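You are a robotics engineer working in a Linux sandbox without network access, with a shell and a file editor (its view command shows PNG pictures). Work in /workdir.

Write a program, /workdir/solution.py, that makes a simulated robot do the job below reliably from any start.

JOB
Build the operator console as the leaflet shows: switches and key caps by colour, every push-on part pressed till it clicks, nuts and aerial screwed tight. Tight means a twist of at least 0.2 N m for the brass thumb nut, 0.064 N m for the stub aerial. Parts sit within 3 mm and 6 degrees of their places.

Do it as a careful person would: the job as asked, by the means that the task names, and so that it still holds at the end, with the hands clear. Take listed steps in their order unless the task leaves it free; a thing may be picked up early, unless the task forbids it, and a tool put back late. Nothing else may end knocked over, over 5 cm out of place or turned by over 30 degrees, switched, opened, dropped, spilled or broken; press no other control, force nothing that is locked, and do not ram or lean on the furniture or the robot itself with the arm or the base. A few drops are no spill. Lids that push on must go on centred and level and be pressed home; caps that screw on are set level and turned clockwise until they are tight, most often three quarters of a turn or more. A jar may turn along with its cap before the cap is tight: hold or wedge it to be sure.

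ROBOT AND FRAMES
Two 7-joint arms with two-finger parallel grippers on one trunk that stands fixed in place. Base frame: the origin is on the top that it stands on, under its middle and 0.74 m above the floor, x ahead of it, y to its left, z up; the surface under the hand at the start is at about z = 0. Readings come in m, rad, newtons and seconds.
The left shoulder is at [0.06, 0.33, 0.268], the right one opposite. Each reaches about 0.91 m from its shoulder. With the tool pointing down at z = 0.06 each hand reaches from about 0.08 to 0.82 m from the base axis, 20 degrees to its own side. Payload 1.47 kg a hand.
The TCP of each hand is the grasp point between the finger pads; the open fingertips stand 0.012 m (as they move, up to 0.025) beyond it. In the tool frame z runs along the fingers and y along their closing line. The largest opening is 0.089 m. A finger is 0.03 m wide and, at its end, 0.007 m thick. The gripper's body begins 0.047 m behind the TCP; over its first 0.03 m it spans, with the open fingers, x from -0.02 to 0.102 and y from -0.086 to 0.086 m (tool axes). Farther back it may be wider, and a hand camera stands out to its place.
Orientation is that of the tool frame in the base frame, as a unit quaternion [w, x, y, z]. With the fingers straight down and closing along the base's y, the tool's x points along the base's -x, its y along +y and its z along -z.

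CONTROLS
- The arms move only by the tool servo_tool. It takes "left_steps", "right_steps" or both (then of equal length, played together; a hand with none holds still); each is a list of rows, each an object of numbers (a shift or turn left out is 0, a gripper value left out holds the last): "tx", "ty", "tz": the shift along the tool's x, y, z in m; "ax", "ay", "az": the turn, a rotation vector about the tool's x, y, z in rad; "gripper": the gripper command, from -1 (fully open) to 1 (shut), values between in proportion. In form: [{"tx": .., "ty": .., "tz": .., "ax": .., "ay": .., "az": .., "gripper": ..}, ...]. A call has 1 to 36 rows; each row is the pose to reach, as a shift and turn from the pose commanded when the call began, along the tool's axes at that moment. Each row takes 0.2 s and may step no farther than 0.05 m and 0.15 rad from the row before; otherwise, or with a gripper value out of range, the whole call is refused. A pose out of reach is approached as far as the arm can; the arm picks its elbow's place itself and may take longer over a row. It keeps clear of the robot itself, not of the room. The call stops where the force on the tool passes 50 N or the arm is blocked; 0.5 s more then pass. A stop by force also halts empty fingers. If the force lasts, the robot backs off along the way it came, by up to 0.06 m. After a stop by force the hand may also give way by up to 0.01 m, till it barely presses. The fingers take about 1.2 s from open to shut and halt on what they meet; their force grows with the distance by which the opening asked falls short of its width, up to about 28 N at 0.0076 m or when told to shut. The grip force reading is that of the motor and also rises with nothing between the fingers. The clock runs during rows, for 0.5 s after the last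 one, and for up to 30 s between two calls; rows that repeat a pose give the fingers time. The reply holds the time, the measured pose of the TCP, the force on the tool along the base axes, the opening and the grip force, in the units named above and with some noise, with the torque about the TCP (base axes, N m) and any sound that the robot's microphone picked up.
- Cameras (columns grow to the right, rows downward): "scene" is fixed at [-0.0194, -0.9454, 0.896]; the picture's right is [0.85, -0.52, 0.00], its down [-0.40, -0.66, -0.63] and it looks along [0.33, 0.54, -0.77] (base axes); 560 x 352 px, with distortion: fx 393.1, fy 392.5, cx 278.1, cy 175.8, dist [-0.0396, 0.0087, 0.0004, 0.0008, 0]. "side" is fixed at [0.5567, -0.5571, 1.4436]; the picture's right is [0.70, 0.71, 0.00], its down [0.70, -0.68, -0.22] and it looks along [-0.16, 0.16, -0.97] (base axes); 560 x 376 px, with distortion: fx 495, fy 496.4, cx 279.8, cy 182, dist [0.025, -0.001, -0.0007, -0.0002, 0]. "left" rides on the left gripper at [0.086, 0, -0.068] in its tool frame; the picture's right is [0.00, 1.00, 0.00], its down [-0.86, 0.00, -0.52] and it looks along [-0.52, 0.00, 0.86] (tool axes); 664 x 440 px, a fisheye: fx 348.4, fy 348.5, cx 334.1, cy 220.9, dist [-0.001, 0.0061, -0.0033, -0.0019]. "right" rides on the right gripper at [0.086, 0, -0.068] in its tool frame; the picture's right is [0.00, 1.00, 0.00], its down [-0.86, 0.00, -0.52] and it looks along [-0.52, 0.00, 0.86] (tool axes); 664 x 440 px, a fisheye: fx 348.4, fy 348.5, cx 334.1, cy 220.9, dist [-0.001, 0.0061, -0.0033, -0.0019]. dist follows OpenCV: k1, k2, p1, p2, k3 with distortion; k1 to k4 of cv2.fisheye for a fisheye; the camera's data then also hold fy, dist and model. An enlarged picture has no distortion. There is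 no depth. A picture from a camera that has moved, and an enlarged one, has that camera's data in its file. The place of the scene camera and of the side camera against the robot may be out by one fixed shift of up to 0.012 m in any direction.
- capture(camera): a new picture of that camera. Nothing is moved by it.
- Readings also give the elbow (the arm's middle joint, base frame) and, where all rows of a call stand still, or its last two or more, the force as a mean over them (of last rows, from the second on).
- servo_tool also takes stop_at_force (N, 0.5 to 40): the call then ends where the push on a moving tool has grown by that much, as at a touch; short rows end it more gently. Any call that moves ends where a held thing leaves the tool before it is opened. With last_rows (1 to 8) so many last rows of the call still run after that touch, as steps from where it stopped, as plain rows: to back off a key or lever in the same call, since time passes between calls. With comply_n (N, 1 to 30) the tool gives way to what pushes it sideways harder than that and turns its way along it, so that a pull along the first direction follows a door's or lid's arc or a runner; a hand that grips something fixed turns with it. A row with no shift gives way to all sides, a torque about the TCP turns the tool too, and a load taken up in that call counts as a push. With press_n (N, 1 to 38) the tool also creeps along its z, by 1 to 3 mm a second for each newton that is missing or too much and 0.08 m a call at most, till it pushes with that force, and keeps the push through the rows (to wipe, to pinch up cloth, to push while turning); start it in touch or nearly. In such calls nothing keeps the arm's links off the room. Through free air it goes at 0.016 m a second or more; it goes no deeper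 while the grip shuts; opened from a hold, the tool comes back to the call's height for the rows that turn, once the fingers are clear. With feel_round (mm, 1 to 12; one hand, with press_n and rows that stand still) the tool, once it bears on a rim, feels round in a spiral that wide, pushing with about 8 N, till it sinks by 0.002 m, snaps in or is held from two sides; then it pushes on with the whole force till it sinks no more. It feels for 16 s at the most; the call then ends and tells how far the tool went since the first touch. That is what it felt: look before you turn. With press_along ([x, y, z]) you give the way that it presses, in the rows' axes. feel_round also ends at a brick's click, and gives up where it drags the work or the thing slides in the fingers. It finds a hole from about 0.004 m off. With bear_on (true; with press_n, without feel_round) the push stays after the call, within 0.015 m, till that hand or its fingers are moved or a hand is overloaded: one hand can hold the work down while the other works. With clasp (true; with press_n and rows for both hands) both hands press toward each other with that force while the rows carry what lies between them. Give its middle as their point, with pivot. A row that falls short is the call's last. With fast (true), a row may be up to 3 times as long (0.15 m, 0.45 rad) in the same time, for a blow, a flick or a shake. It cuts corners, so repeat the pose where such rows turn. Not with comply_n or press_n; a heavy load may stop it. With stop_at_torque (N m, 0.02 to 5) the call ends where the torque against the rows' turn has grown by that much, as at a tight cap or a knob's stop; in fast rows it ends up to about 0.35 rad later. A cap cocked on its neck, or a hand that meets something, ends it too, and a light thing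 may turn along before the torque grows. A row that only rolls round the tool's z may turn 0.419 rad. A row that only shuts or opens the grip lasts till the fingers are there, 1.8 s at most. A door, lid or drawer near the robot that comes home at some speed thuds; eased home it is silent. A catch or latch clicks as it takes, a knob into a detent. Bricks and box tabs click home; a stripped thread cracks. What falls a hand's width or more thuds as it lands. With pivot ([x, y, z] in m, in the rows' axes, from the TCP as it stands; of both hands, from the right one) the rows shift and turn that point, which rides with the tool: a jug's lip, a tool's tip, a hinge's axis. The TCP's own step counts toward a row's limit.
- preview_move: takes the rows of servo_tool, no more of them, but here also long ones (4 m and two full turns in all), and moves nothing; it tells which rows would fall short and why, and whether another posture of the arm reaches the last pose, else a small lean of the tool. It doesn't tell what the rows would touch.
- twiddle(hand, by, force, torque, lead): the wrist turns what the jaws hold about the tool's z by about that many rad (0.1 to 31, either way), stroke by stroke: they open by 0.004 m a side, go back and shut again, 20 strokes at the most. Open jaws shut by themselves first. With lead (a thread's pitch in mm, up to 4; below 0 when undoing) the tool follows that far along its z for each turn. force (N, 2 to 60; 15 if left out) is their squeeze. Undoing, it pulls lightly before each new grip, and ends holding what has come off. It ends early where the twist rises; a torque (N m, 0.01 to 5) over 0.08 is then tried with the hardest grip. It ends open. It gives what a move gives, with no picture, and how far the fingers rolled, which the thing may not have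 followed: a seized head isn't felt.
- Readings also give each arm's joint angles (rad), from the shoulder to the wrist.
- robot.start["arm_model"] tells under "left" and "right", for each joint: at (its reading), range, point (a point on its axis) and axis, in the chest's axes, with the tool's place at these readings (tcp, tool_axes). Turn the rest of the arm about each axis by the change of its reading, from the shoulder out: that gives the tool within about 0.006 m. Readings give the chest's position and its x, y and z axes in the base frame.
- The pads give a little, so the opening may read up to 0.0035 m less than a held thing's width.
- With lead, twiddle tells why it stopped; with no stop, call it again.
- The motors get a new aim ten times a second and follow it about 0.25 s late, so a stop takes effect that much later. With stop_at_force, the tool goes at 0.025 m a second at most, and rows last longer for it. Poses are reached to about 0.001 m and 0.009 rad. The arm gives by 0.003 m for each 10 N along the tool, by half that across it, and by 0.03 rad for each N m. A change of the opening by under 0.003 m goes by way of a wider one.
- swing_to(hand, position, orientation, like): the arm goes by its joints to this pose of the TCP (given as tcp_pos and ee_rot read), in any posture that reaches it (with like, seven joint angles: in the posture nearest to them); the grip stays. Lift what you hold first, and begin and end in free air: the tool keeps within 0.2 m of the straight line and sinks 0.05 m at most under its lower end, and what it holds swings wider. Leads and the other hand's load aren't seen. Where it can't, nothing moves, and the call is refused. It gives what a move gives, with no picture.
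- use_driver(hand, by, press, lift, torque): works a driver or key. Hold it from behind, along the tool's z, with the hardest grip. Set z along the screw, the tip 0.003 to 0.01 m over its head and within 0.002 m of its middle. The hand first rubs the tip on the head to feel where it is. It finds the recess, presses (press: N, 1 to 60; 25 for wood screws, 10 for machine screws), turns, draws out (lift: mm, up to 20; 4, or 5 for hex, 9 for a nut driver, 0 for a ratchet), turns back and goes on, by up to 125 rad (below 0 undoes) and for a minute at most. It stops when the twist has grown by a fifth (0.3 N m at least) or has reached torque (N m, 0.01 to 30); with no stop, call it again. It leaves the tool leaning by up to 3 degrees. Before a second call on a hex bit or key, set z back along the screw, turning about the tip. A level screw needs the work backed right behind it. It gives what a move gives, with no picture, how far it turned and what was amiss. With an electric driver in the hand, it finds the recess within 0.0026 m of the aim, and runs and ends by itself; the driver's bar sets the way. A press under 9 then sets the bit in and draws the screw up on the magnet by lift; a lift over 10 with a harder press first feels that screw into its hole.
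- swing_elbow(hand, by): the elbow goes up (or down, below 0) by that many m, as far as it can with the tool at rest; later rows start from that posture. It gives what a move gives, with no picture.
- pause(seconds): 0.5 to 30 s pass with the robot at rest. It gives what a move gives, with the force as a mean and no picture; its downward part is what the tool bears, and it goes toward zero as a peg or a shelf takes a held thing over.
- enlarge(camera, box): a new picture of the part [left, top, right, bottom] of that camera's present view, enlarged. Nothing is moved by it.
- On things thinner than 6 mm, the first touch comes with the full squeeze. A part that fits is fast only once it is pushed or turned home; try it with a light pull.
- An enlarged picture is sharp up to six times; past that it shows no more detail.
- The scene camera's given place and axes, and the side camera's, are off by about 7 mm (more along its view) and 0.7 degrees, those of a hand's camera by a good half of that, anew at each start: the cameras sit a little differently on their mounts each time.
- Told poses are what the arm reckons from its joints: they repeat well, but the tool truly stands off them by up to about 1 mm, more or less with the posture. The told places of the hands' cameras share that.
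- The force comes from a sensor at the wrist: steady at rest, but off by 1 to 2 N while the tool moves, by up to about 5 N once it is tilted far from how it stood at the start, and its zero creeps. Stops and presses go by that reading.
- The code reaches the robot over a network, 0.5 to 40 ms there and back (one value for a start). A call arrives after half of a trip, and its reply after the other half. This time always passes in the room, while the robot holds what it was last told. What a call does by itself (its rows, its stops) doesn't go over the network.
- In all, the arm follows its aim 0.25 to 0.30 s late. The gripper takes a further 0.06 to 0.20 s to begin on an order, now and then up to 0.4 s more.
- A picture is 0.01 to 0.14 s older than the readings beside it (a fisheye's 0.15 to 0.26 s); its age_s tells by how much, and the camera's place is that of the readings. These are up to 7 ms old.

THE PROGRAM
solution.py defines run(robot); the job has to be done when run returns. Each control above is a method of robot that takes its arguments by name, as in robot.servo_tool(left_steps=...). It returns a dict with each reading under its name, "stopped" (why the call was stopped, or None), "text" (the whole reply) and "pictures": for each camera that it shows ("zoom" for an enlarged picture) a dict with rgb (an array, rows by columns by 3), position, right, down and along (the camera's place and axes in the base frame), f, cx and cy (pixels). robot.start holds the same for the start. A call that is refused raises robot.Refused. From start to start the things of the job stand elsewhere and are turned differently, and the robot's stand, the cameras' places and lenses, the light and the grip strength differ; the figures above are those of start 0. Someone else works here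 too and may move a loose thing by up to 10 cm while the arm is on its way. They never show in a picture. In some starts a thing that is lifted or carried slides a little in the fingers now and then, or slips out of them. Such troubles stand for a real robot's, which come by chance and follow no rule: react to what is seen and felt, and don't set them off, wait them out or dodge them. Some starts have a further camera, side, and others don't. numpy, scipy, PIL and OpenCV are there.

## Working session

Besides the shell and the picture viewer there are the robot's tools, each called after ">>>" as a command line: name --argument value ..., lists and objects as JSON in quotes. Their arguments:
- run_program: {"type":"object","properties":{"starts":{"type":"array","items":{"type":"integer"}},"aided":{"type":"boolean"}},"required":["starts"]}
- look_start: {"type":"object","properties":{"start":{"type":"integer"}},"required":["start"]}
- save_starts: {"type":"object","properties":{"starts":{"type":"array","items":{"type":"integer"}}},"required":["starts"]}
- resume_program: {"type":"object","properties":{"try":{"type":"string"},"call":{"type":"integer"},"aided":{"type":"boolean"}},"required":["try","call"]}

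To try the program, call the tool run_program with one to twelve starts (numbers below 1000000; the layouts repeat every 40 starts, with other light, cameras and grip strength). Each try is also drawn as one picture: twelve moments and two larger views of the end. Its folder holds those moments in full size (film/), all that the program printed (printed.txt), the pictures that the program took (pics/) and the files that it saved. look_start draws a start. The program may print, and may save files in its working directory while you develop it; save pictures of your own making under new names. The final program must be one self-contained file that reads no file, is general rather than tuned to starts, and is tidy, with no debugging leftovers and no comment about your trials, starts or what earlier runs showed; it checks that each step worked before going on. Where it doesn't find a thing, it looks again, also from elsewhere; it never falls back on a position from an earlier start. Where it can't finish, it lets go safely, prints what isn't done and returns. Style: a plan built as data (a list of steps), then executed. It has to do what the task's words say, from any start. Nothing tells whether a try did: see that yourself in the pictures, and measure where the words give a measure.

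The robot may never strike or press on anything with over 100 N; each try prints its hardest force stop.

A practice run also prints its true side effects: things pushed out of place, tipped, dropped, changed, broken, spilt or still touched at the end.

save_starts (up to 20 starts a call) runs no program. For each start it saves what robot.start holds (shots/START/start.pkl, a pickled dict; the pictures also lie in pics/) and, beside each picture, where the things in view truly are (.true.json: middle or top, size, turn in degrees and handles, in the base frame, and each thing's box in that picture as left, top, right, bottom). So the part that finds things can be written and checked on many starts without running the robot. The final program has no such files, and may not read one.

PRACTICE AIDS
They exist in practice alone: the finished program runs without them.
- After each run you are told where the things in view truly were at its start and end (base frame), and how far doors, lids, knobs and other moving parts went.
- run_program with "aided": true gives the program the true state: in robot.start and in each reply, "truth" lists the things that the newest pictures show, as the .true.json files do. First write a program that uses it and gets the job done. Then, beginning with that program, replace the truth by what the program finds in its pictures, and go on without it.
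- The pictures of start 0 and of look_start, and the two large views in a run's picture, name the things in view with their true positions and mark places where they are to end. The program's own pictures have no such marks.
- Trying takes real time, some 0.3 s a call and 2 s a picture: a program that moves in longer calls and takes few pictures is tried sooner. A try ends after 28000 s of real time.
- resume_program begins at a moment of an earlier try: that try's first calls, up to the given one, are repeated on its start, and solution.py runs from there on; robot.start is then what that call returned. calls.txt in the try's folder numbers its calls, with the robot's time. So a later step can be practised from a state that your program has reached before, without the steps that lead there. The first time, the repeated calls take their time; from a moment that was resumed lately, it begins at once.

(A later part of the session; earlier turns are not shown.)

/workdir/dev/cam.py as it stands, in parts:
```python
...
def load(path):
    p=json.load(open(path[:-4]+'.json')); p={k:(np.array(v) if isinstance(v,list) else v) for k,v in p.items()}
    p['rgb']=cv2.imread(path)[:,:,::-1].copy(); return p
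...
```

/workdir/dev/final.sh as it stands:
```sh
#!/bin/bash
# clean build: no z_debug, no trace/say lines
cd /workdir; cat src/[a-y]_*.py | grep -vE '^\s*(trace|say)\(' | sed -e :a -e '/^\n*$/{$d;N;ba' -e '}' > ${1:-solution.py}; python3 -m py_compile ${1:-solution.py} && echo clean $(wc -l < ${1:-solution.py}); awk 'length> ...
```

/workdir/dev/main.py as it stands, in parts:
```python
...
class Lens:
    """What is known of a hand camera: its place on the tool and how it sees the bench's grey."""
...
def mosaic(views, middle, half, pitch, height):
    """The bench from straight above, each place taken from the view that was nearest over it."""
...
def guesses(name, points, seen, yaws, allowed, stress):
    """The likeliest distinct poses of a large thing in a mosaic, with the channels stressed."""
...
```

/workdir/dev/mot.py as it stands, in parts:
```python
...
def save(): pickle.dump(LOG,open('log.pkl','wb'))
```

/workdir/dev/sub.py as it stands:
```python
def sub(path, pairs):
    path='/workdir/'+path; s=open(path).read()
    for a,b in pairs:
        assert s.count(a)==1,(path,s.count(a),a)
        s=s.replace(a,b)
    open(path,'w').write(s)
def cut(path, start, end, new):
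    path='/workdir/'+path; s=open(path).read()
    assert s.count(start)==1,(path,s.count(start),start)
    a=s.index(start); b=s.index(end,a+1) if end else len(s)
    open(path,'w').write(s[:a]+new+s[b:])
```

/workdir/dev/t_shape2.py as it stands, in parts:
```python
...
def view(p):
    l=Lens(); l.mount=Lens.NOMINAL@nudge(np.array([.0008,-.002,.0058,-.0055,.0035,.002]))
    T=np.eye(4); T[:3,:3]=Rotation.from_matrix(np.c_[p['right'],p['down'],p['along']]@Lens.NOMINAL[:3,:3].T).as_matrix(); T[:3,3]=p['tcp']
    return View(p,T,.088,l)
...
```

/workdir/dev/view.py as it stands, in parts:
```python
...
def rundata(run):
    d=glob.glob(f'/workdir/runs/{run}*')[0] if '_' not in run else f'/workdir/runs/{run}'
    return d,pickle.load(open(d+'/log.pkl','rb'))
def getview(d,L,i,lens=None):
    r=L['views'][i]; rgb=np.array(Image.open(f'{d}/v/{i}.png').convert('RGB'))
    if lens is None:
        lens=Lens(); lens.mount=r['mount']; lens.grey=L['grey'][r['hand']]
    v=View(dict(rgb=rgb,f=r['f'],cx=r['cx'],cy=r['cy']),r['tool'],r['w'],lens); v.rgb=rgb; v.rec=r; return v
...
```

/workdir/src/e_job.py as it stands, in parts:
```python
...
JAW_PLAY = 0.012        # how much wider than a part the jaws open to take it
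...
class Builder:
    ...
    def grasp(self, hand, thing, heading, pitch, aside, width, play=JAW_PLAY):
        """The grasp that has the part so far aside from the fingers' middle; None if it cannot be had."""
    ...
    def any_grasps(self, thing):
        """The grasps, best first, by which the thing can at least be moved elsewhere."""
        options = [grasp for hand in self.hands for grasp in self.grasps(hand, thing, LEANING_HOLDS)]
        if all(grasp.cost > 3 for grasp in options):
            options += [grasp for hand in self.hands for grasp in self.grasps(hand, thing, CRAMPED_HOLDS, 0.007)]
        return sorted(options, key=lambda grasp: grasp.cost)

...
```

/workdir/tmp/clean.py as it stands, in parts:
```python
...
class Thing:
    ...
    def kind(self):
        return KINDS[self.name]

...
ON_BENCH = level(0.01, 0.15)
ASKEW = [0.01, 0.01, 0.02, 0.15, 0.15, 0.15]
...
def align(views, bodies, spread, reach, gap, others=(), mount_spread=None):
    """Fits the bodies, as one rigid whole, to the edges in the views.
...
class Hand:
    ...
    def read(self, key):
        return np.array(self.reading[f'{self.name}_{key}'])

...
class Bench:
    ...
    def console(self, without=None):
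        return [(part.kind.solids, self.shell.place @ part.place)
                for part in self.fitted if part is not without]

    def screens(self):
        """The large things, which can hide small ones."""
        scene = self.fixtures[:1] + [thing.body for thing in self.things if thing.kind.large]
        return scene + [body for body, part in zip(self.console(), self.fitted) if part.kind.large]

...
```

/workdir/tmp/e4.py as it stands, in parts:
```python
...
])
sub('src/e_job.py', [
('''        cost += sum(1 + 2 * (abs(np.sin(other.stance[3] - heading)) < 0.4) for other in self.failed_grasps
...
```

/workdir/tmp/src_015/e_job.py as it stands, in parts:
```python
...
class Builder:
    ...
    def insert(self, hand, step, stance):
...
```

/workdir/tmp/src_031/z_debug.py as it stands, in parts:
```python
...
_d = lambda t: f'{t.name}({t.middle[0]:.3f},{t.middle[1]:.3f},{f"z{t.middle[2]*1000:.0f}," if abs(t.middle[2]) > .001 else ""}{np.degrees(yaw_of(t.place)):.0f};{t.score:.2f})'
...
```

```bash
cd /workdir; dev/final.sh tmp/clean.py; awk 'length>120' tmp/clean.py; cat > tmp/unused.py <<'E'
import ast,sys,re
src=open(sys.argv[1]).read(); T=ast.parse(src)
for f in ast.walk(T):
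    if isinstance(f,ast.FunctionDef):
        st={n.id for n in ast.walk(f) if isinstance(n,ast.Name) and isinstance(n.ctx,ast.Store)}|{a.arg for a in f.args.args}
        ld={n.id for n in ast.walk(f) if isinstance(n,ast.Name) and isinstance(n.ctx,ast.Load)}
        u=st-ld-{'_','self'}
        if u: print('unused in',f.name,u)
names=[n.name for n in ast.walk(T) if isinstance(n,(ast.FunctionDef,ast.ClassDef))]+[t.id for n in T.body if isinstance(n,ast.Assign) for tt in n.targets for t in ast.walk(tt) if isinstance(t,ast.Name)]+[a.name for n in T.body if isinstance(n,(ast.Import,ast.ImportFrom)) for a in n.names]
for n in set(names):
    if len(re.findall(r'\b'+n+r'\b',src))<2: print('only once',n)
E
python3 tmp/unused.py tmp/clean.py; grep -n -i -E "start[0-9]|trial|debug|run [0-9]|pickle|open\(" tmp/clean.py
```

```text
clean 1837
tmp/clean.py: 1401: 122
tmp/clean.py: 1442: 127
tmp/clean.py: 1480: 123
tmp/clean.py: 1644: 125
tmp/clean.py: 1774: 124
            place, agreed = align([view], [thing.body], ASKEW if thing.stray else ON_BENCH, 0.008, 0.003, bench.screens())
        if norm(held[:3, 3] - hand.load.middle) > 0.0012 or agreed < (0.55 if hand.load.kind.large else 0.4) * hand.load.score:
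                    grasp.cost += 1.5 * abs(pitch) + 50 * abs(aside) + 0.6 * (kind.large and index % 2) + (play < JAW_PLAY)
            if onward and (onward[0].cost < 2.5 or all(onward[0].cost < grasp.cost + 1 for grasp in self.any_grasps(thing))):
        place, agreed = align([view], [(kind.solids, seat)], spread, 0.005, 0.003 if kind.large else 0.001, bench.console())
only once run
only once __post_init__
```

```bash
cd /workdir; python3 - <<'E'
import sys; sys.path.insert(0,'dev')
from sub import *
sub('src/e_job.py',[
('''            place, agreed = align([view], [thing.body], ASKEW if thing.stray else ON_BENCH, 0.008, 0.003, bench.screens())
''','''            spread = ASKEW if thing.stray else ON_BENCH
            place, agreed = align([view], [thing.body], spread, 0.008, 0.003, bench.screens())
'''),
('''        if norm(held[:3, 3] - hand.load.middle) > 0.0012 or agreed < (0.55 if hand.load.kind.large else 0.4) * hand.load.score:
''','''        least = (0.55 if hand.load.kind.large else 0.4) * hand.load.score
        if norm(held[:3, 3] - hand.load.middle) > 0.0012 or agreed < least:
'''),
('''                    grasp.cost += 1.5 * abs(pitch) + 50 * abs(aside) + 0.6 * (kind.large and index % 2) + (play < JAW_PLAY)
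''','''                    grasp.cost += 1.5 * abs(pitch) + 50 * abs(aside)
                    grasp.cost += 0.6 * (kind.large and index % 2) + (play < JAW_PLAY)
'''),
('''            if onward and (onward[0].cost < 2.5 or all(onward[0].cost < grasp.cost + 1 for grasp in self.any_grasps(thing))):
''','''            if onward and (onward[0].cost < 2.5
                           or all(onward[0].cost < grasp.cost + 1 for grasp in self.any_grasps(thing))):
'''),
('''        place, agreed = align([view], [(kind.solids, seat)], spread, 0.005, 0.003 if kind.large else 0.001, bench.console())
''','''        gap = 0.003 if kind.large else 0.001
        place, agreed = align([view], [(kind.solids, seat)], spread, 0.005, gap, bench.console())
''')])
E
dev/final.sh tmp/clean.py; dev/build.sh; cd dev; (time OMP_NUM_THREADS=1 timeout 500 python3 mock.py 024_start112) 2>&1 | tail -8 | cut -c1-200
```

```text
clean 1842
built 1936
MOCK: released knob [ 0.2826 -0.3324  0.0373] 1.0 seated
MOCK: released grip [ 0.2624 -0.1925  0.039 ] 1.0 seated
The console is built.
sim time 1185.3000000000195 done 20

real	1m3.591s
user	0m58.838s
sys	0m4.075s
```

>>> run_program --starts '[189,191,193,197,198,199,160,161,163,166,170,173]'

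```text
start 189: the program ran to its end; ended at 1621 s after 913 calls; force stops 0; side effects: none; picture: runs/034_start189/film.png
truly, at the start (base frame, m): battery pack middle [0.496, 0.41, 0.01], turned -56.0 degrees; circuit board middle [0.212, -0.283, 0.009], turned -60.0 degrees; face plate middle [0.271, 0.32, 0.009], turned 90.0 degrees; rumble motor middle [0.39, 0.312, 0.011], turned -87.0 degrees; brass thumb nut middle [0.506, 0.259, 0.008], turned -162.0 degrees; rumble motor middle [0.49, 0.205, 0.011], turned 158.0 degrees; brass thumb nut middle [0.406, 0.2, 0.008], turned -106.0 degrees; joystick module middle [0.489, 0.154, 0.018], turned 37.0 degrees; joystick grip middle [0.523, -0.354, 0.019], turned 154.0 degrees; encoder module middle [0.503, -0.231, 0.017], turned 131.0 degrees; speed knob middle [0.541, -0.279, 0.008], turned -86.0 degrees; green key switch middle [0.341, -0.301, 0.016], turned -130.0 degrees; green key cap middle [0.395, -0.313, 0.007], turned -82.0 degrees; yellow key switch middle [0.493, -0.132, 0.016], turned -58.0 degrees; yellow key cap middle [0.453, -0.263, 0.007], turned -68.0 degrees; blue key switch middle [0.315, -0.45, 0.016], turned 138.0 degrees
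truly, at the end (base frame, m): battery pack middle [0.382, -0.015, 0.018], turned -90.0 degrees; circuit board middle [0.309, -0.015, 0.019], turned -90.0 degrees; face plate middle [0.335, -0.015, 0.04], turned -90.0 degrees; rumble motor middle [0.382, 0.053, 0.019], turned -87.0 degrees; brass thumb nut middle [0.365, 0.097, 0.042], turned 149.0 degrees; rumble motor middle [0.382, -0.083, 0.019], turned 90.0 degrees; brass thumb nut middle [0.365, -0.127, 0.042], turned -119.0 degrees; joystick module middle [0.313, 0.057, 0.031], turned 90.0 degrees; joystick grip middle [0.313, 0.057, 0.057], turned -145.0 degrees; encoder module middle [0.333, -0.083, 0.03], turned 89.0 degrees; speed knob middle [0.333, -0.083, 0.045], turned -55.0 degrees; green key switch middle [0.291, 0.011, 0.029], turned 0.0 degrees; green key cap middle [0.291, 0.011, 0.044], turned 10.0 degrees; yellow key switch middle [0.291, -0.019, 0.029], turned 0.0 degrees; yellow key cap middle [0.291, -0.019, 0.044], turned -1.0 degrees; blue key switch middle [0.291, -0.049, 0.029], turned -90.0 degrees
green switch: the green switch has slid in the fingers
blue cap: the blue cap has slid in the fingers
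green cap: the green cap is no longer where it was
The console is built.

start 191: the program ran to its end; ended at 1397 s after 825 calls; force stops 0; side effects: none; picture: runs/034_start191/film.png
truly, at the start (base frame, m): battery pack middle [0.503, 0.354, 0.01], turned 37.0 degrees; circuit board middle [0.254, -0.386, 0.009], turned 91.0 degrees; face plate middle [0.231, 0.326, 0.009], turned 89.0 degrees; rumble motor middle [0.553, 0.286, 0.011], turned 157.0 degrees; brass thumb nut middle [0.568, 0.359, 0.008], turned -136.0 degrees; rumble motor middle [0.467, 0.074, 0.011], turned -166.0 degrees; brass thumb nut middle [0.498, 0.223, 0.008], turned -48.0 degrees; joystick module middle [0.39, 0.177, 0.018], turned 63.0 degrees; joystick grip middle [0.513, -0.287, 0.019], turned 31.0 degrees; encoder module middle [0.464, -0.415, 0.017], turned 141.0 degrees; speed knob middle [0.604, -0.424, 0.008], turned 10.0 degrees; green key switch middle [0.414, -0.243, 0.016], turned 108.0 degrees; green key cap middle [0.415, -0.206, 0.007], turned -96.0 degrees; yellow key switch middle [0.369, -0.19, 0.016], turned 68.0 degrees; yellow key cap middle [0.362, -0.33, 0.007], turned -3.0 degrees; blue key switch middle [0.341, -0.369, 0.016], turned 79.0 degrees
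truly, at the end (base frame, m): battery pack middle [0.383, -0.015, 0.018], turned 90.0 degrees; circuit board middle [0.308, -0.015, 0.019], turned -90.0 degrees; face plate middle [0.334, -0.014, 0.04], turned -90.0 degrees; rumble motor middle [0.382, 0.054, 0.019], turned 157.0 degrees; brass thumb nut middle [0.365, 0.098, 0.042], turned 174.0 degrees; rumble motor middle [0.382, -0.082, 0.019], turned -166.0 degrees; brass thumb nut middle [0.365, -0.126, 0.042], turned -151.0 degrees; joystick module middle [0.313, 0.057, 0.031], turned 90.0 degrees; joystick grip middle [0.313, 0.057, 0.057], turned 91.0 degrees; encoder module middle [0.332, -0.083, 0.03], turned 91.0 degrees; speed knob middle [0.332, -0.083, 0.045], turned 63.0 degrees; green key switch middle [0.29, 0.011, 0.029], turned 90.0 degrees; green key cap middle [0.29, 0.011, 0.044], turned -7.0 degrees; yellow key switch middle [0.29, -0.019, 0.029], turned 179.0 degrees; yellow key cap middle [0.29, -0.019, 0.044], turned 86.0 degrees; blue key switch middle [0.29, -0.049, 0.029], turned 90.0 degrees
The console is built.

start 193: the program ran to its end; ended at 1425 s after 846 calls; force stops 0; side effects: none; picture: runs/034_start193/film.png
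truly, at the start (base frame, m): battery pack middle [0.439, 0.04, 0.01], turned -141.0 degrees; circuit board middle [0.188, -0.575, 0.009], turned 54.0 degrees; face plate middle [0.228, 0.104, 0.009], turned -165.0 degrees; rumble motor middle [0.533, -0.141, 0.011], turned 124.0 degrees; brass thumb nut middle [0.485, -0.028, 0.008], turned -9.0 degrees; rumble motor middle [0.536, 0.151, 0.011], turned -123.0 degrees; brass thumb nut middle [0.476, 0.101, 0.008], turned -174.0 degrees; joystick module middle [0.481, -0.204, 0.018], turned -133.0 degrees; joystick grip middle [0.411, -0.637, 0.019], turned -1.0 degrees; encoder module middle [0.573, -0.622, 0.017], turned -13.0 degrees; speed knob middle [0.506, -0.654, 0.008], turned -130.0 degrees; green key switch middle [0.275, -0.392, 0.016], turned 141.0 degrees; green key cap middle [0.34, -0.484, 0.007], turned -85.0 degrees; yellow key switch middle [0.391, -0.377, 0.016], turned -36.0 degrees; yellow key cap middle [0.326, -0.548, 0.007], turned -152.0 degrees; blue key switch middle [0.441, -0.581, 0.016], turned 7.0 degrees
truly, at the end (base frame, m): battery pack middle [0.382, -0.215, 0.018], turned 90.0 degrees; circuit board middle [0.309, -0.215, 0.019], turned -91.0 degrees; face plate middle [0.334, -0.216, 0.04], turned -90.0 degrees; rumble motor middle [0.381, -0.283, 0.019], turned -33.0 degrees; brass thumb nut middle [0.365, -0.103, 0.042], turned -1.0 degrees; rumble motor middle [0.382, -0.147, 0.019], turned -100.0 degrees; brass thumb nut middle [0.364, -0.327, 0.042], turned 101.0 degrees; joystick module middle [0.313, -0.143, 0.031], turned 179.0 degrees; joystick grip middle [0.313, -0.143, 0.057], turned 74.0 degrees; encoder module middle [0.332, -0.283, 0.03], turned -1.0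 degrees; speed knob middle [0.332, -0.283, 0.045], turned -63.0 degrees; green key switch middle [0.291, -0.189, 0.029], turned 89.0 degrees; green key cap middle [0.291, -0.189, 0.044], turned 4.0 degrees; yellow key switch middle [0.291, -0.219, 0.029], turned -1.0 degrees; yellow key cap middle [0.291, -0.219, 0.044], turned -17.0 degrees; blue key switch middle [0.29, -0.249, 0.029], turned -1.0 degrees
green switch: the green switch has slid in the fingers
The console is built.

start 197: the program ran to its end; ended at 1444 s after 808 calls; force stops 0; side effects: none; picture: runs/034_start197/film.png
truly, at the start (base frame, m): battery pack middle [0.424, 0.053, 0.01], turned -24.0 degrees; circuit board middle [0.113, -0.502, 0.009], turned 53.0 degrees; face plate middle [0.269, 0.12, 0.009], turned 95.0 degrees; rumble motor middle [0.515, -0.291, 0.011], turned 21.0 degrees; brass thumb nut middle [0.533, 0.062, 0.008], turned -171.0 degrees; rumble motor middle [0.101, -0.16, 0.011], turned -70.0 degrees; brass thumb nut middle [0.433, -0.007, 0.008], turned -88.0 degrees; joystick module middle [0.495, -0.068, 0.018], turned -124.0 degrees; joystick grip middle [0.464, -0.601, 0.019], turned 137.0 degrees; encoder module middle [0.27, -0.451, 0.017], turned 32.0 degrees; speed knob middle [0.409, -0.675, 0.008], turned -169.0 degrees; green key switch middle [0.332, -0.41, 0.016], turned -74.0 degrees; green key cap middle [0.479, -0.488, 0.007], turned 65.0 degrees; yellow key switch middle [0.468, -0.329, 0.016], turned -64.0 degrees; yellow key cap middle [0.312, -0.547, 0.007], turned 88.0 degrees; blue key switch middle [0.296, -0.601, 0.016], turned -99.0 degrees
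truly, at the end (base frame, m): battery pack middle [0.382, -0.215, 0.018], turned -90.0 degrees; circuit board middle [0.309, -0.216, 0.019], turned -90.0 degrees; face plate middle [0.334, -0.216, 0.04], turned -90.0 degrees; rumble motor middle [0.381, -0.147, 0.019], turned -69.0 degrees; brass thumb nut middle [0.364, -0.327, 0.042], turned 146.0 degrees; rumble motor middle [0.381, -0.283, 0.019], turned -138.0 degrees; brass thumb nut middle [0.364, -0.103, 0.042], turned -124.0 degrees; joystick module middle [0.313, -0.144, 0.031], turned -90.0 degrees; joystick grip middle [0.313, -0.144, 0.057], turned -126.0 degrees; encoder module middle [0.333, -0.284, 0.03], turned 89.0 degrees; speed knob middle [0.333, -0.284, 0.045], turned -125.0 degrees; green key switch middle [0.291, -0.19, 0.029], turned -1.0 degrees; green key cap middle [0.291, -0.19, 0.044], turned 177.0 degrees; yellow key switch middle [0.291, -0.22, 0.029], turned -1.0 degrees; yellow key cap middle [0.291, -0.22, 0.044], turned -160.0 degrees; blue key switch middle [0.291, -0.25, 0.029], turned 90.0 degrees
The console is built.

start 198: the program ran to its end; ended at 1629 s after 867 calls; force stops 0; side effects: none; picture: runs/034_start198/film.png
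truly, at the start (base frame, m): battery pack middle [0.472, 0.073, 0.01], turned -171.0 degrees; circuit board middle [0.189, -0.452, 0.009], turned 3.0 degrees; face plate middle [0.211, 0.076, 0.009], turned -152.0 degrees; rumble motor middle [0.483, -0.122, 0.011], turned -4.0 degrees; brass thumb nut middle [0.611, 0.054, 0.008], turned -107.0 degrees; rumble motor middle [0.517, 0.236, 0.011], turned -9.0 degrees; brass thumb nut middle [0.435, -0.05, 0.008], turned -100.0 degrees; joystick module middle [0.504, -0.188, 0.018], turned -89.0 degrees; joystick grip middle [0.521, -0.618, 0.019], turned 18.0 degrees; encoder module middle [0.314, -0.38, 0.017], turned -174.0 degrees; speed knob middle [0.452, -0.697, 0.008], turned -69.0 degrees; green key switch middle [0.327, -0.425, 0.016], turned -150.0 degrees; green key cap middle [0.513, -0.459, 0.007], turned -5.0 degrees; yellow key switch middle [0.466, -0.364, 0.016], turned -87.0 degrees; yellow key cap middle [0.391, -0.592, 0.007], turned -142.0 degrees; blue key switch middle [0.32, -0.547, 0.016], turned -70.0 degrees
truly, at the end (base frame, m): battery pack middle [0.382, -0.215, 0.018], turned 90.0 degrees; circuit board middle [0.309, -0.215, 0.019], turned -90.0 degrees; face plate middle [0.334, -0.216, 0.04], turned -90.0 degrees; rumble motor middle [0.382, -0.283, 0.019], turned -26.0 degrees; brass thumb nut middle [0.365, -0.103, 0.042], turned -116.0 degrees; rumble motor middle [0.382, -0.147, 0.019], turned 59.0 degrees; brass thumb nut middle [0.365, -0.327, 0.042], turned -141.0 degrees; joystick module middle [0.313, -0.143, 0.031], turned 0.0 degrees; joystick grip middle [0.313, -0.143, 0.057], turned 72.0 degrees; encoder module middle [0.333, -0.283, 0.03], turned -90.0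 degrees; speed knob middle [0.333, -0.283, 0.045], turned -46.0 degrees; green key switch middle [0.291, -0.189, 0.029], turned 1.0 degrees; green key cap middle [0.291, -0.189, 0.044], turned 18.0 degrees; yellow key switch middle [0.291, -0.219, 0.029], turned 0.0 degrees; yellow key cap middle [0.291, -0.219, 0.044], turned -7.0 degrees; blue key switch middle [0.291, -0.249, 0.029], turned 90.0 degrees
nut: the shell is no longer where it was
The console is built.

start 199: the program ran to its end; ended at 1808 s after 1042 calls; force stops 0; side effects: none; picture: runs/034_start199/film.png
truly, at the start (base frame, m): battery pack middle [0.481, 0.443, 0.01], turned -5.0 degrees; circuit board middle [0.218, -0.332, 0.009], turned 64.0 degrees; face plate middle [0.321, 0.325, 0.009], turned -91.0 degrees; rumble motor middle [0.168, 0.158, 0.011], turned -60.0 degrees; brass thumb nut middle [0.478, 0.319, 0.008], turned 36.0 degrees; rumble motor middle [0.491, 0.086, 0.011], turned 115.0 degrees; brass thumb nut middle [0.498, 0.265, 0.008], turned -104.0 degrees; joystick module middle [0.517, 0.156, 0.018], turned 10.0 degrees; joystick grip middle [0.493, -0.498, 0.019], turned 74.0 degrees; encoder module middle [0.408, -0.455, 0.017], turned 172.0 degrees; speed knob middle [0.495, -0.289, 0.008], turned -77.0 degrees; green key switch middle [0.267, -0.191, 0.016], turned -153.0 degrees; green key cap middle [0.342, -0.237, 0.007], turned -139.0 degrees; yellow key switch middle [0.464, -0.043, 0.016], turned -156.0 degrees; yellow key cap middle [0.442, -0.359, 0.007], turned -66.0 degrees; blue key switch middle [0.332, -0.379, 0.016], turned 115.0 degrees
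truly, at the end (base frame, m): battery pack middle [0.383, -0.015, 0.018], turned -90.0 degrees; circuit board middle [0.309, -0.014, 0.019], turned -90.0 degrees; face plate middle [0.335, -0.015, 0.04], turned -90.0 degrees; rumble motor middle [0.382, -0.083, 0.019], turned 8.0 degrees; brass thumb nut middle [0.365, -0.127, 0.042], turned -44.0 degrees; rumble motor middle [0.382, 0.053, 0.019], turned 129.0 degrees; brass thumb nut middle [0.365, 0.097, 0.042], turned -109.0 degrees; joystick module middle [0.312, 0.058, 0.031], turned 0.0 degrees; joystick grip middle [0.312, 0.058, 0.057], turned 135.0 degrees; encoder module middle [0.333, -0.082, 0.03], turned -180.0 degrees; speed knob middle [0.333, -0.082, 0.045], turned -44.0 degrees; green key switch middle [0.291, 0.012, 0.029], turned -90.0 degrees; green key cap middle [0.291, 0.012, 0.044], turned -26.0 degrees; yellow key switch middle [0.291, -0.018, 0.029], turned -90.0 degrees; yellow key cap middle [0.291, -0.018, 0.044], turned 2.0 degrees; blue key switch middle [0.291, -0.048, 0.029], turned -90.0 degrees
battery: the battery is no longer where it was
encoder: the encoder has slid in the fingers
red switch: the red switch has slid in the fingers
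plate: the plate has slid in the fingers
plate: the plate is no longer where it was
knob: the knob is no longer where it was
The console is built.

start 160: the program ran to its end; ended at 1452 s after 835 calls; force stops 0; side effects: none; picture: runs/034_start160/film.png
truly, at the start (base frame, m): battery pack middle [0.507, -0.023, 0.01], turned -110.0 degrees; circuit board middle [0.275, -0.595, 0.009], turned -92.0 degrees; face plate middle [0.212, -0.014, 0.009], turned -23.0 degrees; rumble motor middle [0.421, -0.129, 0.011], turned -118.0 degrees; brass thumb nut middle [0.526, 0.077, 0.008], turned -148.0 degrees; rumble motor middle [0.487, -0.37, 0.011], turned 29.0 degrees; brass thumb nut middle [0.486, -0.212, 0.008], turned -102.0 degrees; joystick module middle [0.487, -0.096, 0.018], turned -63.0 degrees; joystick grip middle [0.15, -0.621, 0.019], turned 28.0 degrees; encoder module middle [0.351, -0.779, 0.017], turned -2.0 degrees; speed knob middle [0.382, -0.717, 0.008], turned 0.0 degrees; green key switch middle [0.349, -0.598, 0.016], turned -99.0 degrees; green key cap middle [0.376, -0.48, 0.007], turned -55.0 degrees; yellow key switch middle [0.415, -0.505, 0.016], turned -87.0 degrees; yellow key cap middle [0.523, -0.603, 0.007], turned -67.0 degrees; blue key switch middle [0.446, -0.604, 0.016], turned -102.0 degrees
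truly, at the end (base frame, m): battery pack middle [0.383, -0.315, 0.018], turned -90.0 degrees; circuit board middle [0.309, -0.314, 0.019], turned -90.0 degrees; face plate middle [0.334, -0.314, 0.04], turned -90.0 degrees; rumble motor middle [0.382, -0.247, 0.019], turned -140.0 degrees; brass thumb nut middle [0.365, -0.203, 0.042], turned 175.0 degrees; rumble motor middle [0.382, -0.383, 0.019], turned -20.0 degrees; brass thumb nut middle [0.365, -0.427, 0.042], turned -107.0 degrees; joystick module middle [0.313, -0.242, 0.031], turned -90.0 degrees; joystick grip middle [0.313, -0.242, 0.057], turned 125.0 degrees; encoder module middle [0.333, -0.382, 0.03], turned 0.0 degrees; speed knob middle [0.333, -0.382, 0.045], turned 46.0 degrees; green key switch middle [0.291, -0.288, 0.029], turned 0.0 degrees; green key cap middle [0.291, -0.288, 0.044], turned 125.0 degrees; yellow key switch middle [0.291, -0.318, 0.029], turned 0.0 degrees; yellow key cap middle [0.291, -0.318, 0.044], turned 112.0 degrees; blue key switch middle [0.291, -0.348, 0.029], turned -180.0 degrees
motor: the fingers did not close on the motor
motor: the motor is no longer where it was
green switch: the green switch is no longer where it was
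red cap: the red cap is no longer where it was
The console is built.

start 161: the program ran to its end; ended at 1561 s after 907 calls; force stops 0; side effects: none; picture: runs/034_start161/film.png
truly, at the start (base frame, m): battery pack middle [0.66, 0.03, 0.01], turned 15.0 degrees; circuit board middle [0.129, -0.471, 0.009], turned -175.0 degrees; face plate middle [0.16, 0.023, 0.009], turned 81.0 degrees; rumble motor middle [0.362, 0.032, 0.011], turned 126.0 degrees; brass thumb nut middle [0.541, -0.017, 0.008], turned 171.0 degrees; rumble motor middle [0.479, -0.356, 0.011], turned 45.0 degrees; brass thumb nut middle [0.398, -0.061, 0.008], turned -148.0 degrees; joystick module middle [0.172, -0.25, 0.018], turned -154.0 degrees; joystick grip middle [0.319, -0.628, 0.019], turned -94.0 degrees; encoder module middle [0.399, -0.652, 0.017], turned -4.0 degrees; speed knob middle [0.516, -0.798, 0.008], turned 167.0 degrees; green key switch middle [0.282, -0.573, 0.016], turned 83.0 degrees; green key cap middle [0.364, -0.613, 0.007], turned -108.0 degrees; yellow key switch middle [0.349, -0.511, 0.016], turned -60.0 degrees; yellow key cap middle [0.559, -0.608, 0.007], turned -86.0 degrees; blue key switch middle [0.341, -0.564, 0.016], turned 162.0 degrees
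truly, at the end (base frame, m): battery pack middle [0.383, -0.314, 0.018], turned 90.0 degrees; circuit board middle [0.31, -0.314, 0.019], turned -90.0 degrees; face plate middle [0.336, -0.313, 0.04], turned -90.0 degrees; rumble motor middle [0.383, -0.382, 0.019], turned 81.0 degrees; brass thumb nut middle [0.366, -0.426, 0.042], turned 67.0 degrees; rumble motor middle [0.382, -0.246, 0.019], turned 0.0 degrees; brass thumb nut middle [0.365, -0.202, 0.042], turned 177.0 degrees; joystick module middle [0.314, -0.242, 0.031], turned 180.0 degrees; joystick grip middle [0.314, -0.242, 0.057], turned -16.0 degrees; encoder module middle [0.334, -0.382, 0.03], turned 90.0 degrees; speed knob middle [0.334, -0.382, 0.045], turned -148.0 degrees; green key switch middle [0.292, -0.288, 0.029], turned -90.0 degrees; green key cap middle [0.292, -0.288, 0.044], turned -17.0 degrees; yellow key switch middle [0.292, -0.318, 0.029], turned 89.0 degrees; yellow key cap middle [0.292, -0.318, 0.044], turned 4.0 degrees; blue key switch middle [0.292, -0.348, 0.029], turned 0.0 degrees
green switch: the green switch is no longer where it was
grip: the grip is no longer where it was
aerial: the aerial is no longer where it was
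The console is built.

start 163: the program ran to its end; ended at 1560 s after 905 calls; force stops 0; side effects: none; picture: runs/034_start163/film.png
truly, at the start (base frame, m): battery pack middle [0.546, 0.33, 0.01], turned 121.0 degrees; circuit board middle [0.22, -0.44, 0.009], turned 173.0 degrees; face plate middle [0.277, 0.198, 0.009], turned -167.0 degrees; rumble motor middle [0.488, -0.012, 0.011], turned -109.0 degrees; brass thumb nut middle [0.5, 0.186, 0.008], turned 164.0 degrees; rumble motor middle [0.5, -0.116, 0.011], turned 150.0 degrees; brass thumb nut middle [0.469, 0.11, 0.008], turned -54.0 degrees; joystick module middle [0.177, -0.114, 0.018], turned 99.0 degrees; joystick grip middle [0.384, -0.525, 0.019], turned 83.0 degrees; encoder module middle [0.192, -0.306, 0.017], turned -148.0 degrees; speed knob middle [0.231, -0.555, 0.008], turned 17.0 degrees; green key switch middle [0.355, -0.412, 0.016], turned 101.0 degrees; green key cap middle [0.422, -0.334, 0.007], turned 130.0 degrees; yellow key switch middle [0.212, -0.187, 0.016], turned -6.0 degrees; yellow key cap middle [0.49, -0.509, 0.007], turned -15.0 degrees; blue key switch middle [0.402, -0.467, 0.016], turned -151.0 degrees
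truly, at the end (base frame, m): battery pack middle [0.381, -0.115, 0.018], turned 91.0 degrees; circuit board middle [0.308, -0.116, 0.019], turned -90.0 degrees; face plate middle [0.334, -0.115, 0.04], turned -89.0 degrees; rumble motor middle [0.38, -0.047, 0.019], turned 4.0 degrees; brass thumb nut middle [0.363, -0.003, 0.042], turned 177.0 degrees; rumble motor middle [0.381, -0.183, 0.019], turned 171.0 degrees; brass thumb nut middle [0.365, -0.227, 0.042], turned -112.0 degrees; joystick module middle [0.311, -0.044, 0.031], turned 180.0 degrees; joystick grip middle [0.311, -0.044, 0.057], turned 166.0 degrees; encoder module middle [0.332, -0.184, 0.03], turned -180.0 degrees; speed knob middle [0.332, -0.184, 0.045], turned 92.0 degrees; green key switch middle [0.29, -0.09, 0.029], turned -180.0 degrees; green key cap middle [0.29, -0.09, 0.044], turned -139.0 degrees; yellow key switch middle [0.29, -0.12, 0.029], turned 0.0 degrees; yellow key cap middle [0.29, -0.12, 0.044], turned 76.0 degrees; blue key switch middle [0.29, -0.15, 0.029], turned -90.0 degrees
motor: the fingers did not close on the motor
motor: the motor is no longer where it was
encoder: the encoder has slid in the fingers
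The console is built.

start 166: the program ran to its end; ended at 1704 s after 846 calls; force stops 0; side effects: none; picture: runs/034_start166/film.png
truly, at the start (base frame, m): battery pack middle [0.519, 0.307, 0.01], turned 74.0 degrees; circuit board middle [0.216, -0.377, 0.009], turned -64.0 degrees; face plate middle [0.309, 0.236, 0.009], turned -100.0 degrees; rumble motor middle [0.462, 0.065, 0.011], turned -66.0 degrees; brass thumb nut middle [0.519, 0.151, 0.008], turned 173.0 degrees; rumble motor middle [0.5, -0.004, 0.011], turned 76.0 degrees; brass thumb nut middle [0.633, 0.155, 0.008], turned -127.0 degrees; joystick module middle [0.469, 0.179, 0.018], turned 142.0 degrees; joystick grip middle [0.492, -0.141, 0.019], turned -125.0 degrees; encoder module middle [0.486, -0.404, 0.017], turned -161.0 degrees; speed knob middle [0.415, -0.566, 0.008], turned -19.0 degrees; green key switch middle [0.347, -0.438, 0.016], turned -168.0 degrees; green key cap middle [0.383, -0.32, 0.007], turned -115.0 degrees; yellow key switch middle [0.47, -0.253, 0.016], turned -116.0 degrees; yellow key cap middle [0.48, -0.494, 0.007], turned -33.0 degrees; blue key switch middle [0.252, -0.521, 0.016], turned -130.0 degrees
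truly, at the end (base frame, m): battery pack middle [0.383, -0.114, 0.018], turned 90.0 degrees; circuit board middle [0.309, -0.114, 0.019], turned -90.0 degrees; face plate middle [0.335, -0.114, 0.04], turned -90.0 degrees; rumble motor middle [0.382, -0.046, 0.019], turned -21.0 degrees; brass thumb nut middle [0.365, -0.002, 0.042], turned 166.0 degrees; rumble motor middle [0.382, -0.182, 0.019], turned 98.0 degrees; brass thumb nut middle [0.365, -0.226, 0.042], turned 174.0 degrees; joystick module middle [0.313, -0.042, 0.031], turned -90.0 degrees; joystick grip middle [0.313, -0.042, 0.057], turned -110.0 degrees; encoder module middle [0.334, -0.182, 0.03], turned -178.0 degrees; speed knob middle [0.334, -0.182, 0.045], turned 33.0 degrees; green key switch middle [0.291, -0.088, 0.029], turned -89.0 degrees; green key cap middle [0.291, -0.088, 0.044], turned -3.0 degrees; yellow key switch middle [0.291, -0.118, 0.029], turned -90.0 degrees; yellow key cap middle [0.291, -0.118, 0.044], turned 102.0 degrees; blue key switch middle [0.291, -0.148, 0.029], turned 1.0 degrees
board: the board has slid in the fingers
The console is built.

start 170: the program ran to its end; ended at 179 s after 170 calls; force stops 0; side effects: none; picture: runs/034_start170/film.png
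truly, at the start (base frame, m): battery pack middle [0.673, 0.043, 0.01], turned 151.0 degrees; circuit board middle [0.109, -0.546, 0.009], turned 57.0 degrees; face plate middle [0.253, 0.119, 0.009], turned -107.0 degrees; rumble motor middle [0.408, 0.145, 0.011], turned -153.0 degrees; brass thumb nut middle [0.559, 0.19, 0.008], turned 94.0 degrees; rumble motor middle [0.532, 0.035, 0.011], turned -133.0 degrees; brass thumb nut middle [0.555, 0.092, 0.008], turned 21.0 degrees; joystick module middle [0.48, 0.08, 0.018], turned -90.0 degrees; joystick grip middle [0.499, -0.511, 0.019], turned -83.0 degrees; encoder module middle [0.358, -0.674, 0.017], turned 93.0 degrees; speed knob middle [0.474, -0.612, 0.008], turned 10.0 degrees; green key switch middle [0.238, -0.523, 0.016], turned -78.0 degrees; green key cap middle [0.343, -0.379, 0.007], turned -90.0 degrees; yellow key switch middle [0.222, -0.345, 0.016], turned -35.0 degrees; yellow key cap middle [0.275, -0.593, 0.007], turned 67.0 degrees; blue key switch middle [0.406, -0.662, 0.016], turned -167.0 degrees
truly, at the end (base frame, m): battery pack middle [0.673, 0.043, 0.01], turned 151.0 degrees; circuit board middle [0.109, -0.546, 0.009], turned 57.0 degrees; face plate middle [0.253, 0.119, 0.009], turned -107.0 degrees; rumble motor middle [0.408, 0.145, 0.011], turned -153.0 degrees; brass thumb nut middle [0.559, 0.19, 0.008], turned 94.0 degrees; rumble motor middle [0.532, 0.035, 0.011], turned -133.0 degrees; brass thumb nut middle [0.555, 0.092, 0.008], turned 21.0 degrees; joystick module middle [0.48, 0.08, 0.018], turned -90.0 degrees; joystick grip middle [0.499, -0.511, 0.019], turned -83.0 degrees; encoder module middle [0.358, -0.674, 0.017], turned 93.0 degrees; speed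 knob middle [0.474, -0.612, 0.008], turned 10.0 degrees; green key switch middle [0.238, -0.523, 0.016], turned -78.0 degrees; green key cap middle [0.343, -0.379, 0.007], turned -90.0 degrees; yellow key switch middle [0.222, -0.345, 0.016], turned -35.0 degrees; yellow key cap middle [0.275, -0.593, 0.007], turned 67.0 degrees; blue key switch middle [0.406, -0.662, 0.016], turned -167.0 degrees
Survey: the shell was not found
Survey: the shell was not found
Survey: the shell was not found
Stopped: the bench could not be surveyed. Not fitted: motor, motor, battery, board, encoder, joystick, red switch, blue switch, yellow switch, green switch, plate, nut, nut, red cap, blue cap, yellow cap, green cap, knob, grip, aerial.

start 173: the program ran to its end; ended at 1540 s after 844 calls; force stops 0; side effects: none; picture: runs/034_start173/film.png
truly, at the start (base frame, m): battery pack middle [0.362, 0.222, 0.01], turned 93.0 degrees; circuit board middle [0.193, -0.474, 0.009], turned 69.0 degrees; face plate middle [0.166, 0.11, 0.009], turned 101.0 degrees; rumble motor middle [0.446, -0.018, 0.011], turned 162.0 degrees; brass thumb nut middle [0.576, 0.064, 0.008], turned -161.0 degrees; rumble motor middle [0.392, -0.034, 0.011], turned -105.0 degrees; brass thumb nut middle [0.389, 0.02, 0.008], turned -91.0 degrees; joystick module middle [0.499, -0.073, 0.018], turned -54.0 degrees; joystick grip middle [0.463, -0.661, 0.019], turned -150.0 degrees; encoder module middle [0.515, -0.542, 0.017], turned 156.0 degrees; speed knob middle [0.298, -0.638, 0.008], turned 151.0 degrees; green key switch middle [0.344, -0.477, 0.016], turned -72.0 degrees; green key cap middle [0.516, -0.486, 0.007], turned 133.0 degrees; yellow key switch middle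 [0.33, -0.416, 0.016], turned 59.0 degrees; yellow key cap middle [0.401, -0.558, 0.007], turned 7.0 degrees; blue key switch middle [0.338, -0.512, 0.016], turned 50.0 degrees
truly, at the end (base frame, m): battery pack middle [0.383, -0.214, 0.018], turned 90.0 degrees; circuit board middle [0.31, -0.215, 0.019], turned -90.0 degrees; face plate middle [0.336, -0.215, 0.04], turned -90.0 degrees; rumble motor middle [0.382, -0.283, 0.019], turned 116.0 degrees; brass thumb nut middle [0.365, -0.327, 0.042], turned 66.0 degrees; rumble motor middle [0.382, -0.147, 0.019], turned -60.0 degrees; brass thumb nut middle [0.365, -0.103, 0.042], turned -127.0 degrees; joystick module middle [0.314, -0.143, 0.031], turned 0.0 degrees; joystick grip middle [0.314, -0.143, 0.057], turned -52.0 degrees; encoder module middle [0.334, -0.283, 0.03], turned 180.0 degrees; speed knob middle [0.334, -0.283, 0.045], turned 173.0 degrees; green key switch middle [0.292, -0.189, 0.029], turned 0.0 degrees; green key cap middle [0.292, -0.189, 0.044], turned -138.0 degrees; yellow key switch middle [0.292, -0.219, 0.029], turned 180.0 degrees; yellow key cap middle [0.292, -0.219, 0.044], turned 142.0 degrees; blue key switch middle [0.292, -0.249, 0.029], turned 90.0 degrees
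joystick: the fingers did not close on the joystick
joystick: the joystick is no longer where it was
The console is built.
```

```bash
cd /workdir; cat runs/034_start170/log.txt | grep -v elbow | cut -c1-200 | head -20; cd dev; RAW=1 OMP_NUM_THREADS=1 timeout 200 python3 view.py 034_start170 0 1 2 3 4 5 6 7 8
```

```text
[179/305] end
```

View /workdir/tmp/view.png

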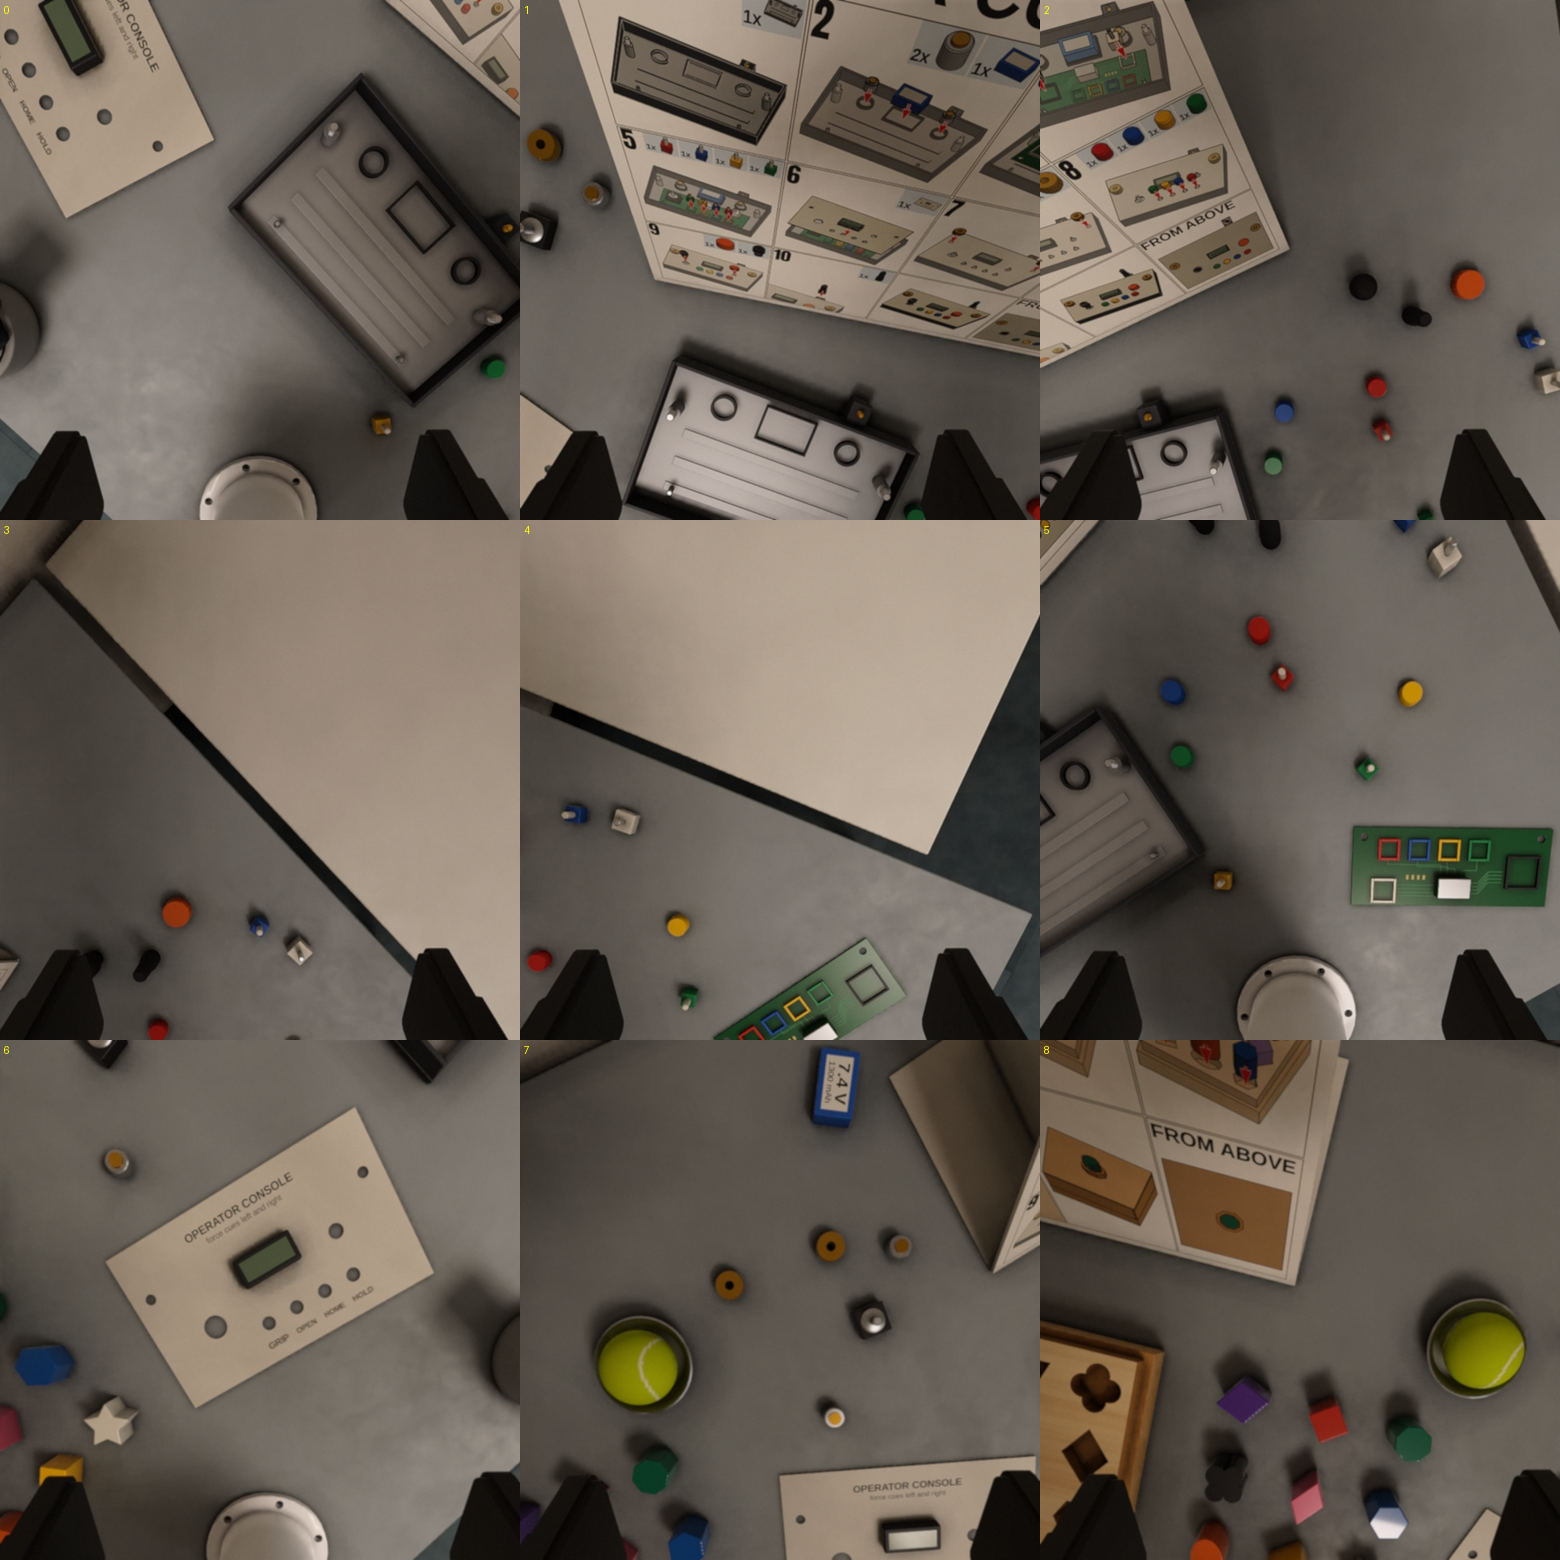

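```bash
cd /workdir/dev; cat > t_sh.py <<'E'
from t_comb import *
def survey_views(r,first=0):
    d,L=rundata(r); lens={h:Lens() for h in('left','right')}
    for h in lens: lens[h].grey=L['grey'][h]
    ids=[x['i'] for x in L['views'][first:first+10] if x['world'] is None]
    return L,[getview(d,L,i,lens[L['views'][i]['hand']]) for i in ids]
if __name__=='__main__':
  for r in sys.argv[1:]:
    L,V=survey_views(r); name='shell'
    points,seen=mosaic(V,(0.38,-0.17),0.8,0.004,0.005); points,seen=points[100:-100]-[0,0,.005],seen[100:-100]
    found=guesses(name,points,seen,np.arange(0,2*np.pi,.1),1,(1,1,1)); out=[]
    for t in found:
        near=sorted(V,key=lambda v:norm(v.eye-t.middle)); s=''
        for v in near[:3]:
            pl,ag=align([v],[t.body],ON_BENCH,0.012,0.005); s+=f' {ag:.2f}'
        out.append(main._d(t)+s)
    print(r,len(V),*out,sep=' | ',flush=True)
    if r.endswith('170'): Image.fromarray(np.clip((seen[...,0]-.3)*160,0,255).astype(np.uint8)[::-1,::-1]).resize((1203,603)).save('/workdir/tmp/view.png')
E
OMP_NUM_THREADS=1 timeout 500 python3 t_sh.py $(cd ../runs; ls -d 034_*) | sed -E 's/shell//g; s/,z-?0,/,/g; s/0\././g'
```

```text
034_start160 | 10 | (.344,-.314,-91;.62) .52 .46 .58 | (.344,-.310,92;.45) .20 .25 .20 | (.504,-.770,0;.44) .06 .10 .11 | (.092,-.782,-171;.37) .03 .00 .09
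034_start161 | 10 | (.336,-.318,-91;.58) .70 .49 .73 | (.092,-.766,-177;.41) .03 .00 .17 | (.336,-.318,86;.40) .27 .22 .36 | (.176,-.922,0;.38) .05 .21 .00
034_start163 | 10 | (.332,-.122,-91;.61) .38 .44 .59 | (.332,-.122,92;.43) .20 .30 .29 | (.600,-.566,0;.37) .03 .11 .38 | (.016,.274,63;.36) .13 .22 .00
034_start166 | 10 | (.336,-.114,-91;.61) .73 .81 .32 | (.336,-.114,92;.48) .26 .39 .19 | (.012,.570,-171;.39) .02 .00 .00 | (.596,-.566,178;.39) .12 .07 .30
034_start170 | 10 | (.336,-.214,-91;.55) .19 .46 .44 | (.336,-.214,92;.41) .17 .29 .19 | (.228,-.822,0;.36) .02 .05 .23 | (.560,-.106,-79;.35) .09 .04 .62
034_start173 | 10 | (.336,-.214,-91;.64) .70 .74 .56 | (.336,-.214,92;.46) .23 .31 .21 | (.112,-.666,178;.37) .02 .00 .00 | (.224,-.822,0;.37) .06 .07 .10
034_start189 | 10 | (.340,-.018,-91;.60) .59 .43 .72 | (.340,-.018,86;.44) .24 .28 .29 | (.056,-.474,-177;.41) .06 .24 .00 | (.496,-.466,178;.41) .03 .05 .16
034_start191 | 10 | (.332,-.014,-91;.57) .54 .55 .74 | (.332,-.014,92;.41) .25 .25 .28 | (.604,-.462,0;.41) .07 .22 .08 | (.200,.434,-16;.41) .11 .19 .22
034_start193 | 10 | (.340,-.214,-91;.61) .67 .76 .55 | (.340,-.214,92;.47) .30 .36 .18 | (-.016,-.474,166;.39) .06 .00 .00 | (-.012,-.082,0;.38) .06 .08 .00
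034_start197 | 10 | (.340,-.214,-91;.68) .72 .72 .73 | (.340,-.214,92;.54) .24 .34 .19 | (.480,-.670,0;.40) .06 .02 .05 | (.104,-.674,-177;.37) .06 .04 .00
034_start198 | 10 | (.340,-.214,-91;.65) .59 .55 .53 | (.340,-.214,92;.52) .28 .30 .19 | (.104,-.674,-177;.39) .03 .01 .00 | (.652,-.670,0;.38) .11 .02 .00
034_start199 | 10 | (.336,-.014,-91;.57) .58 .42 .70 | (.336,-.014,92;.47) .17 .18 .32 | (.608,-.626,0;.38) .12 .08 .00 | (.616,-.466,178;.38) .10 .07 .00
```

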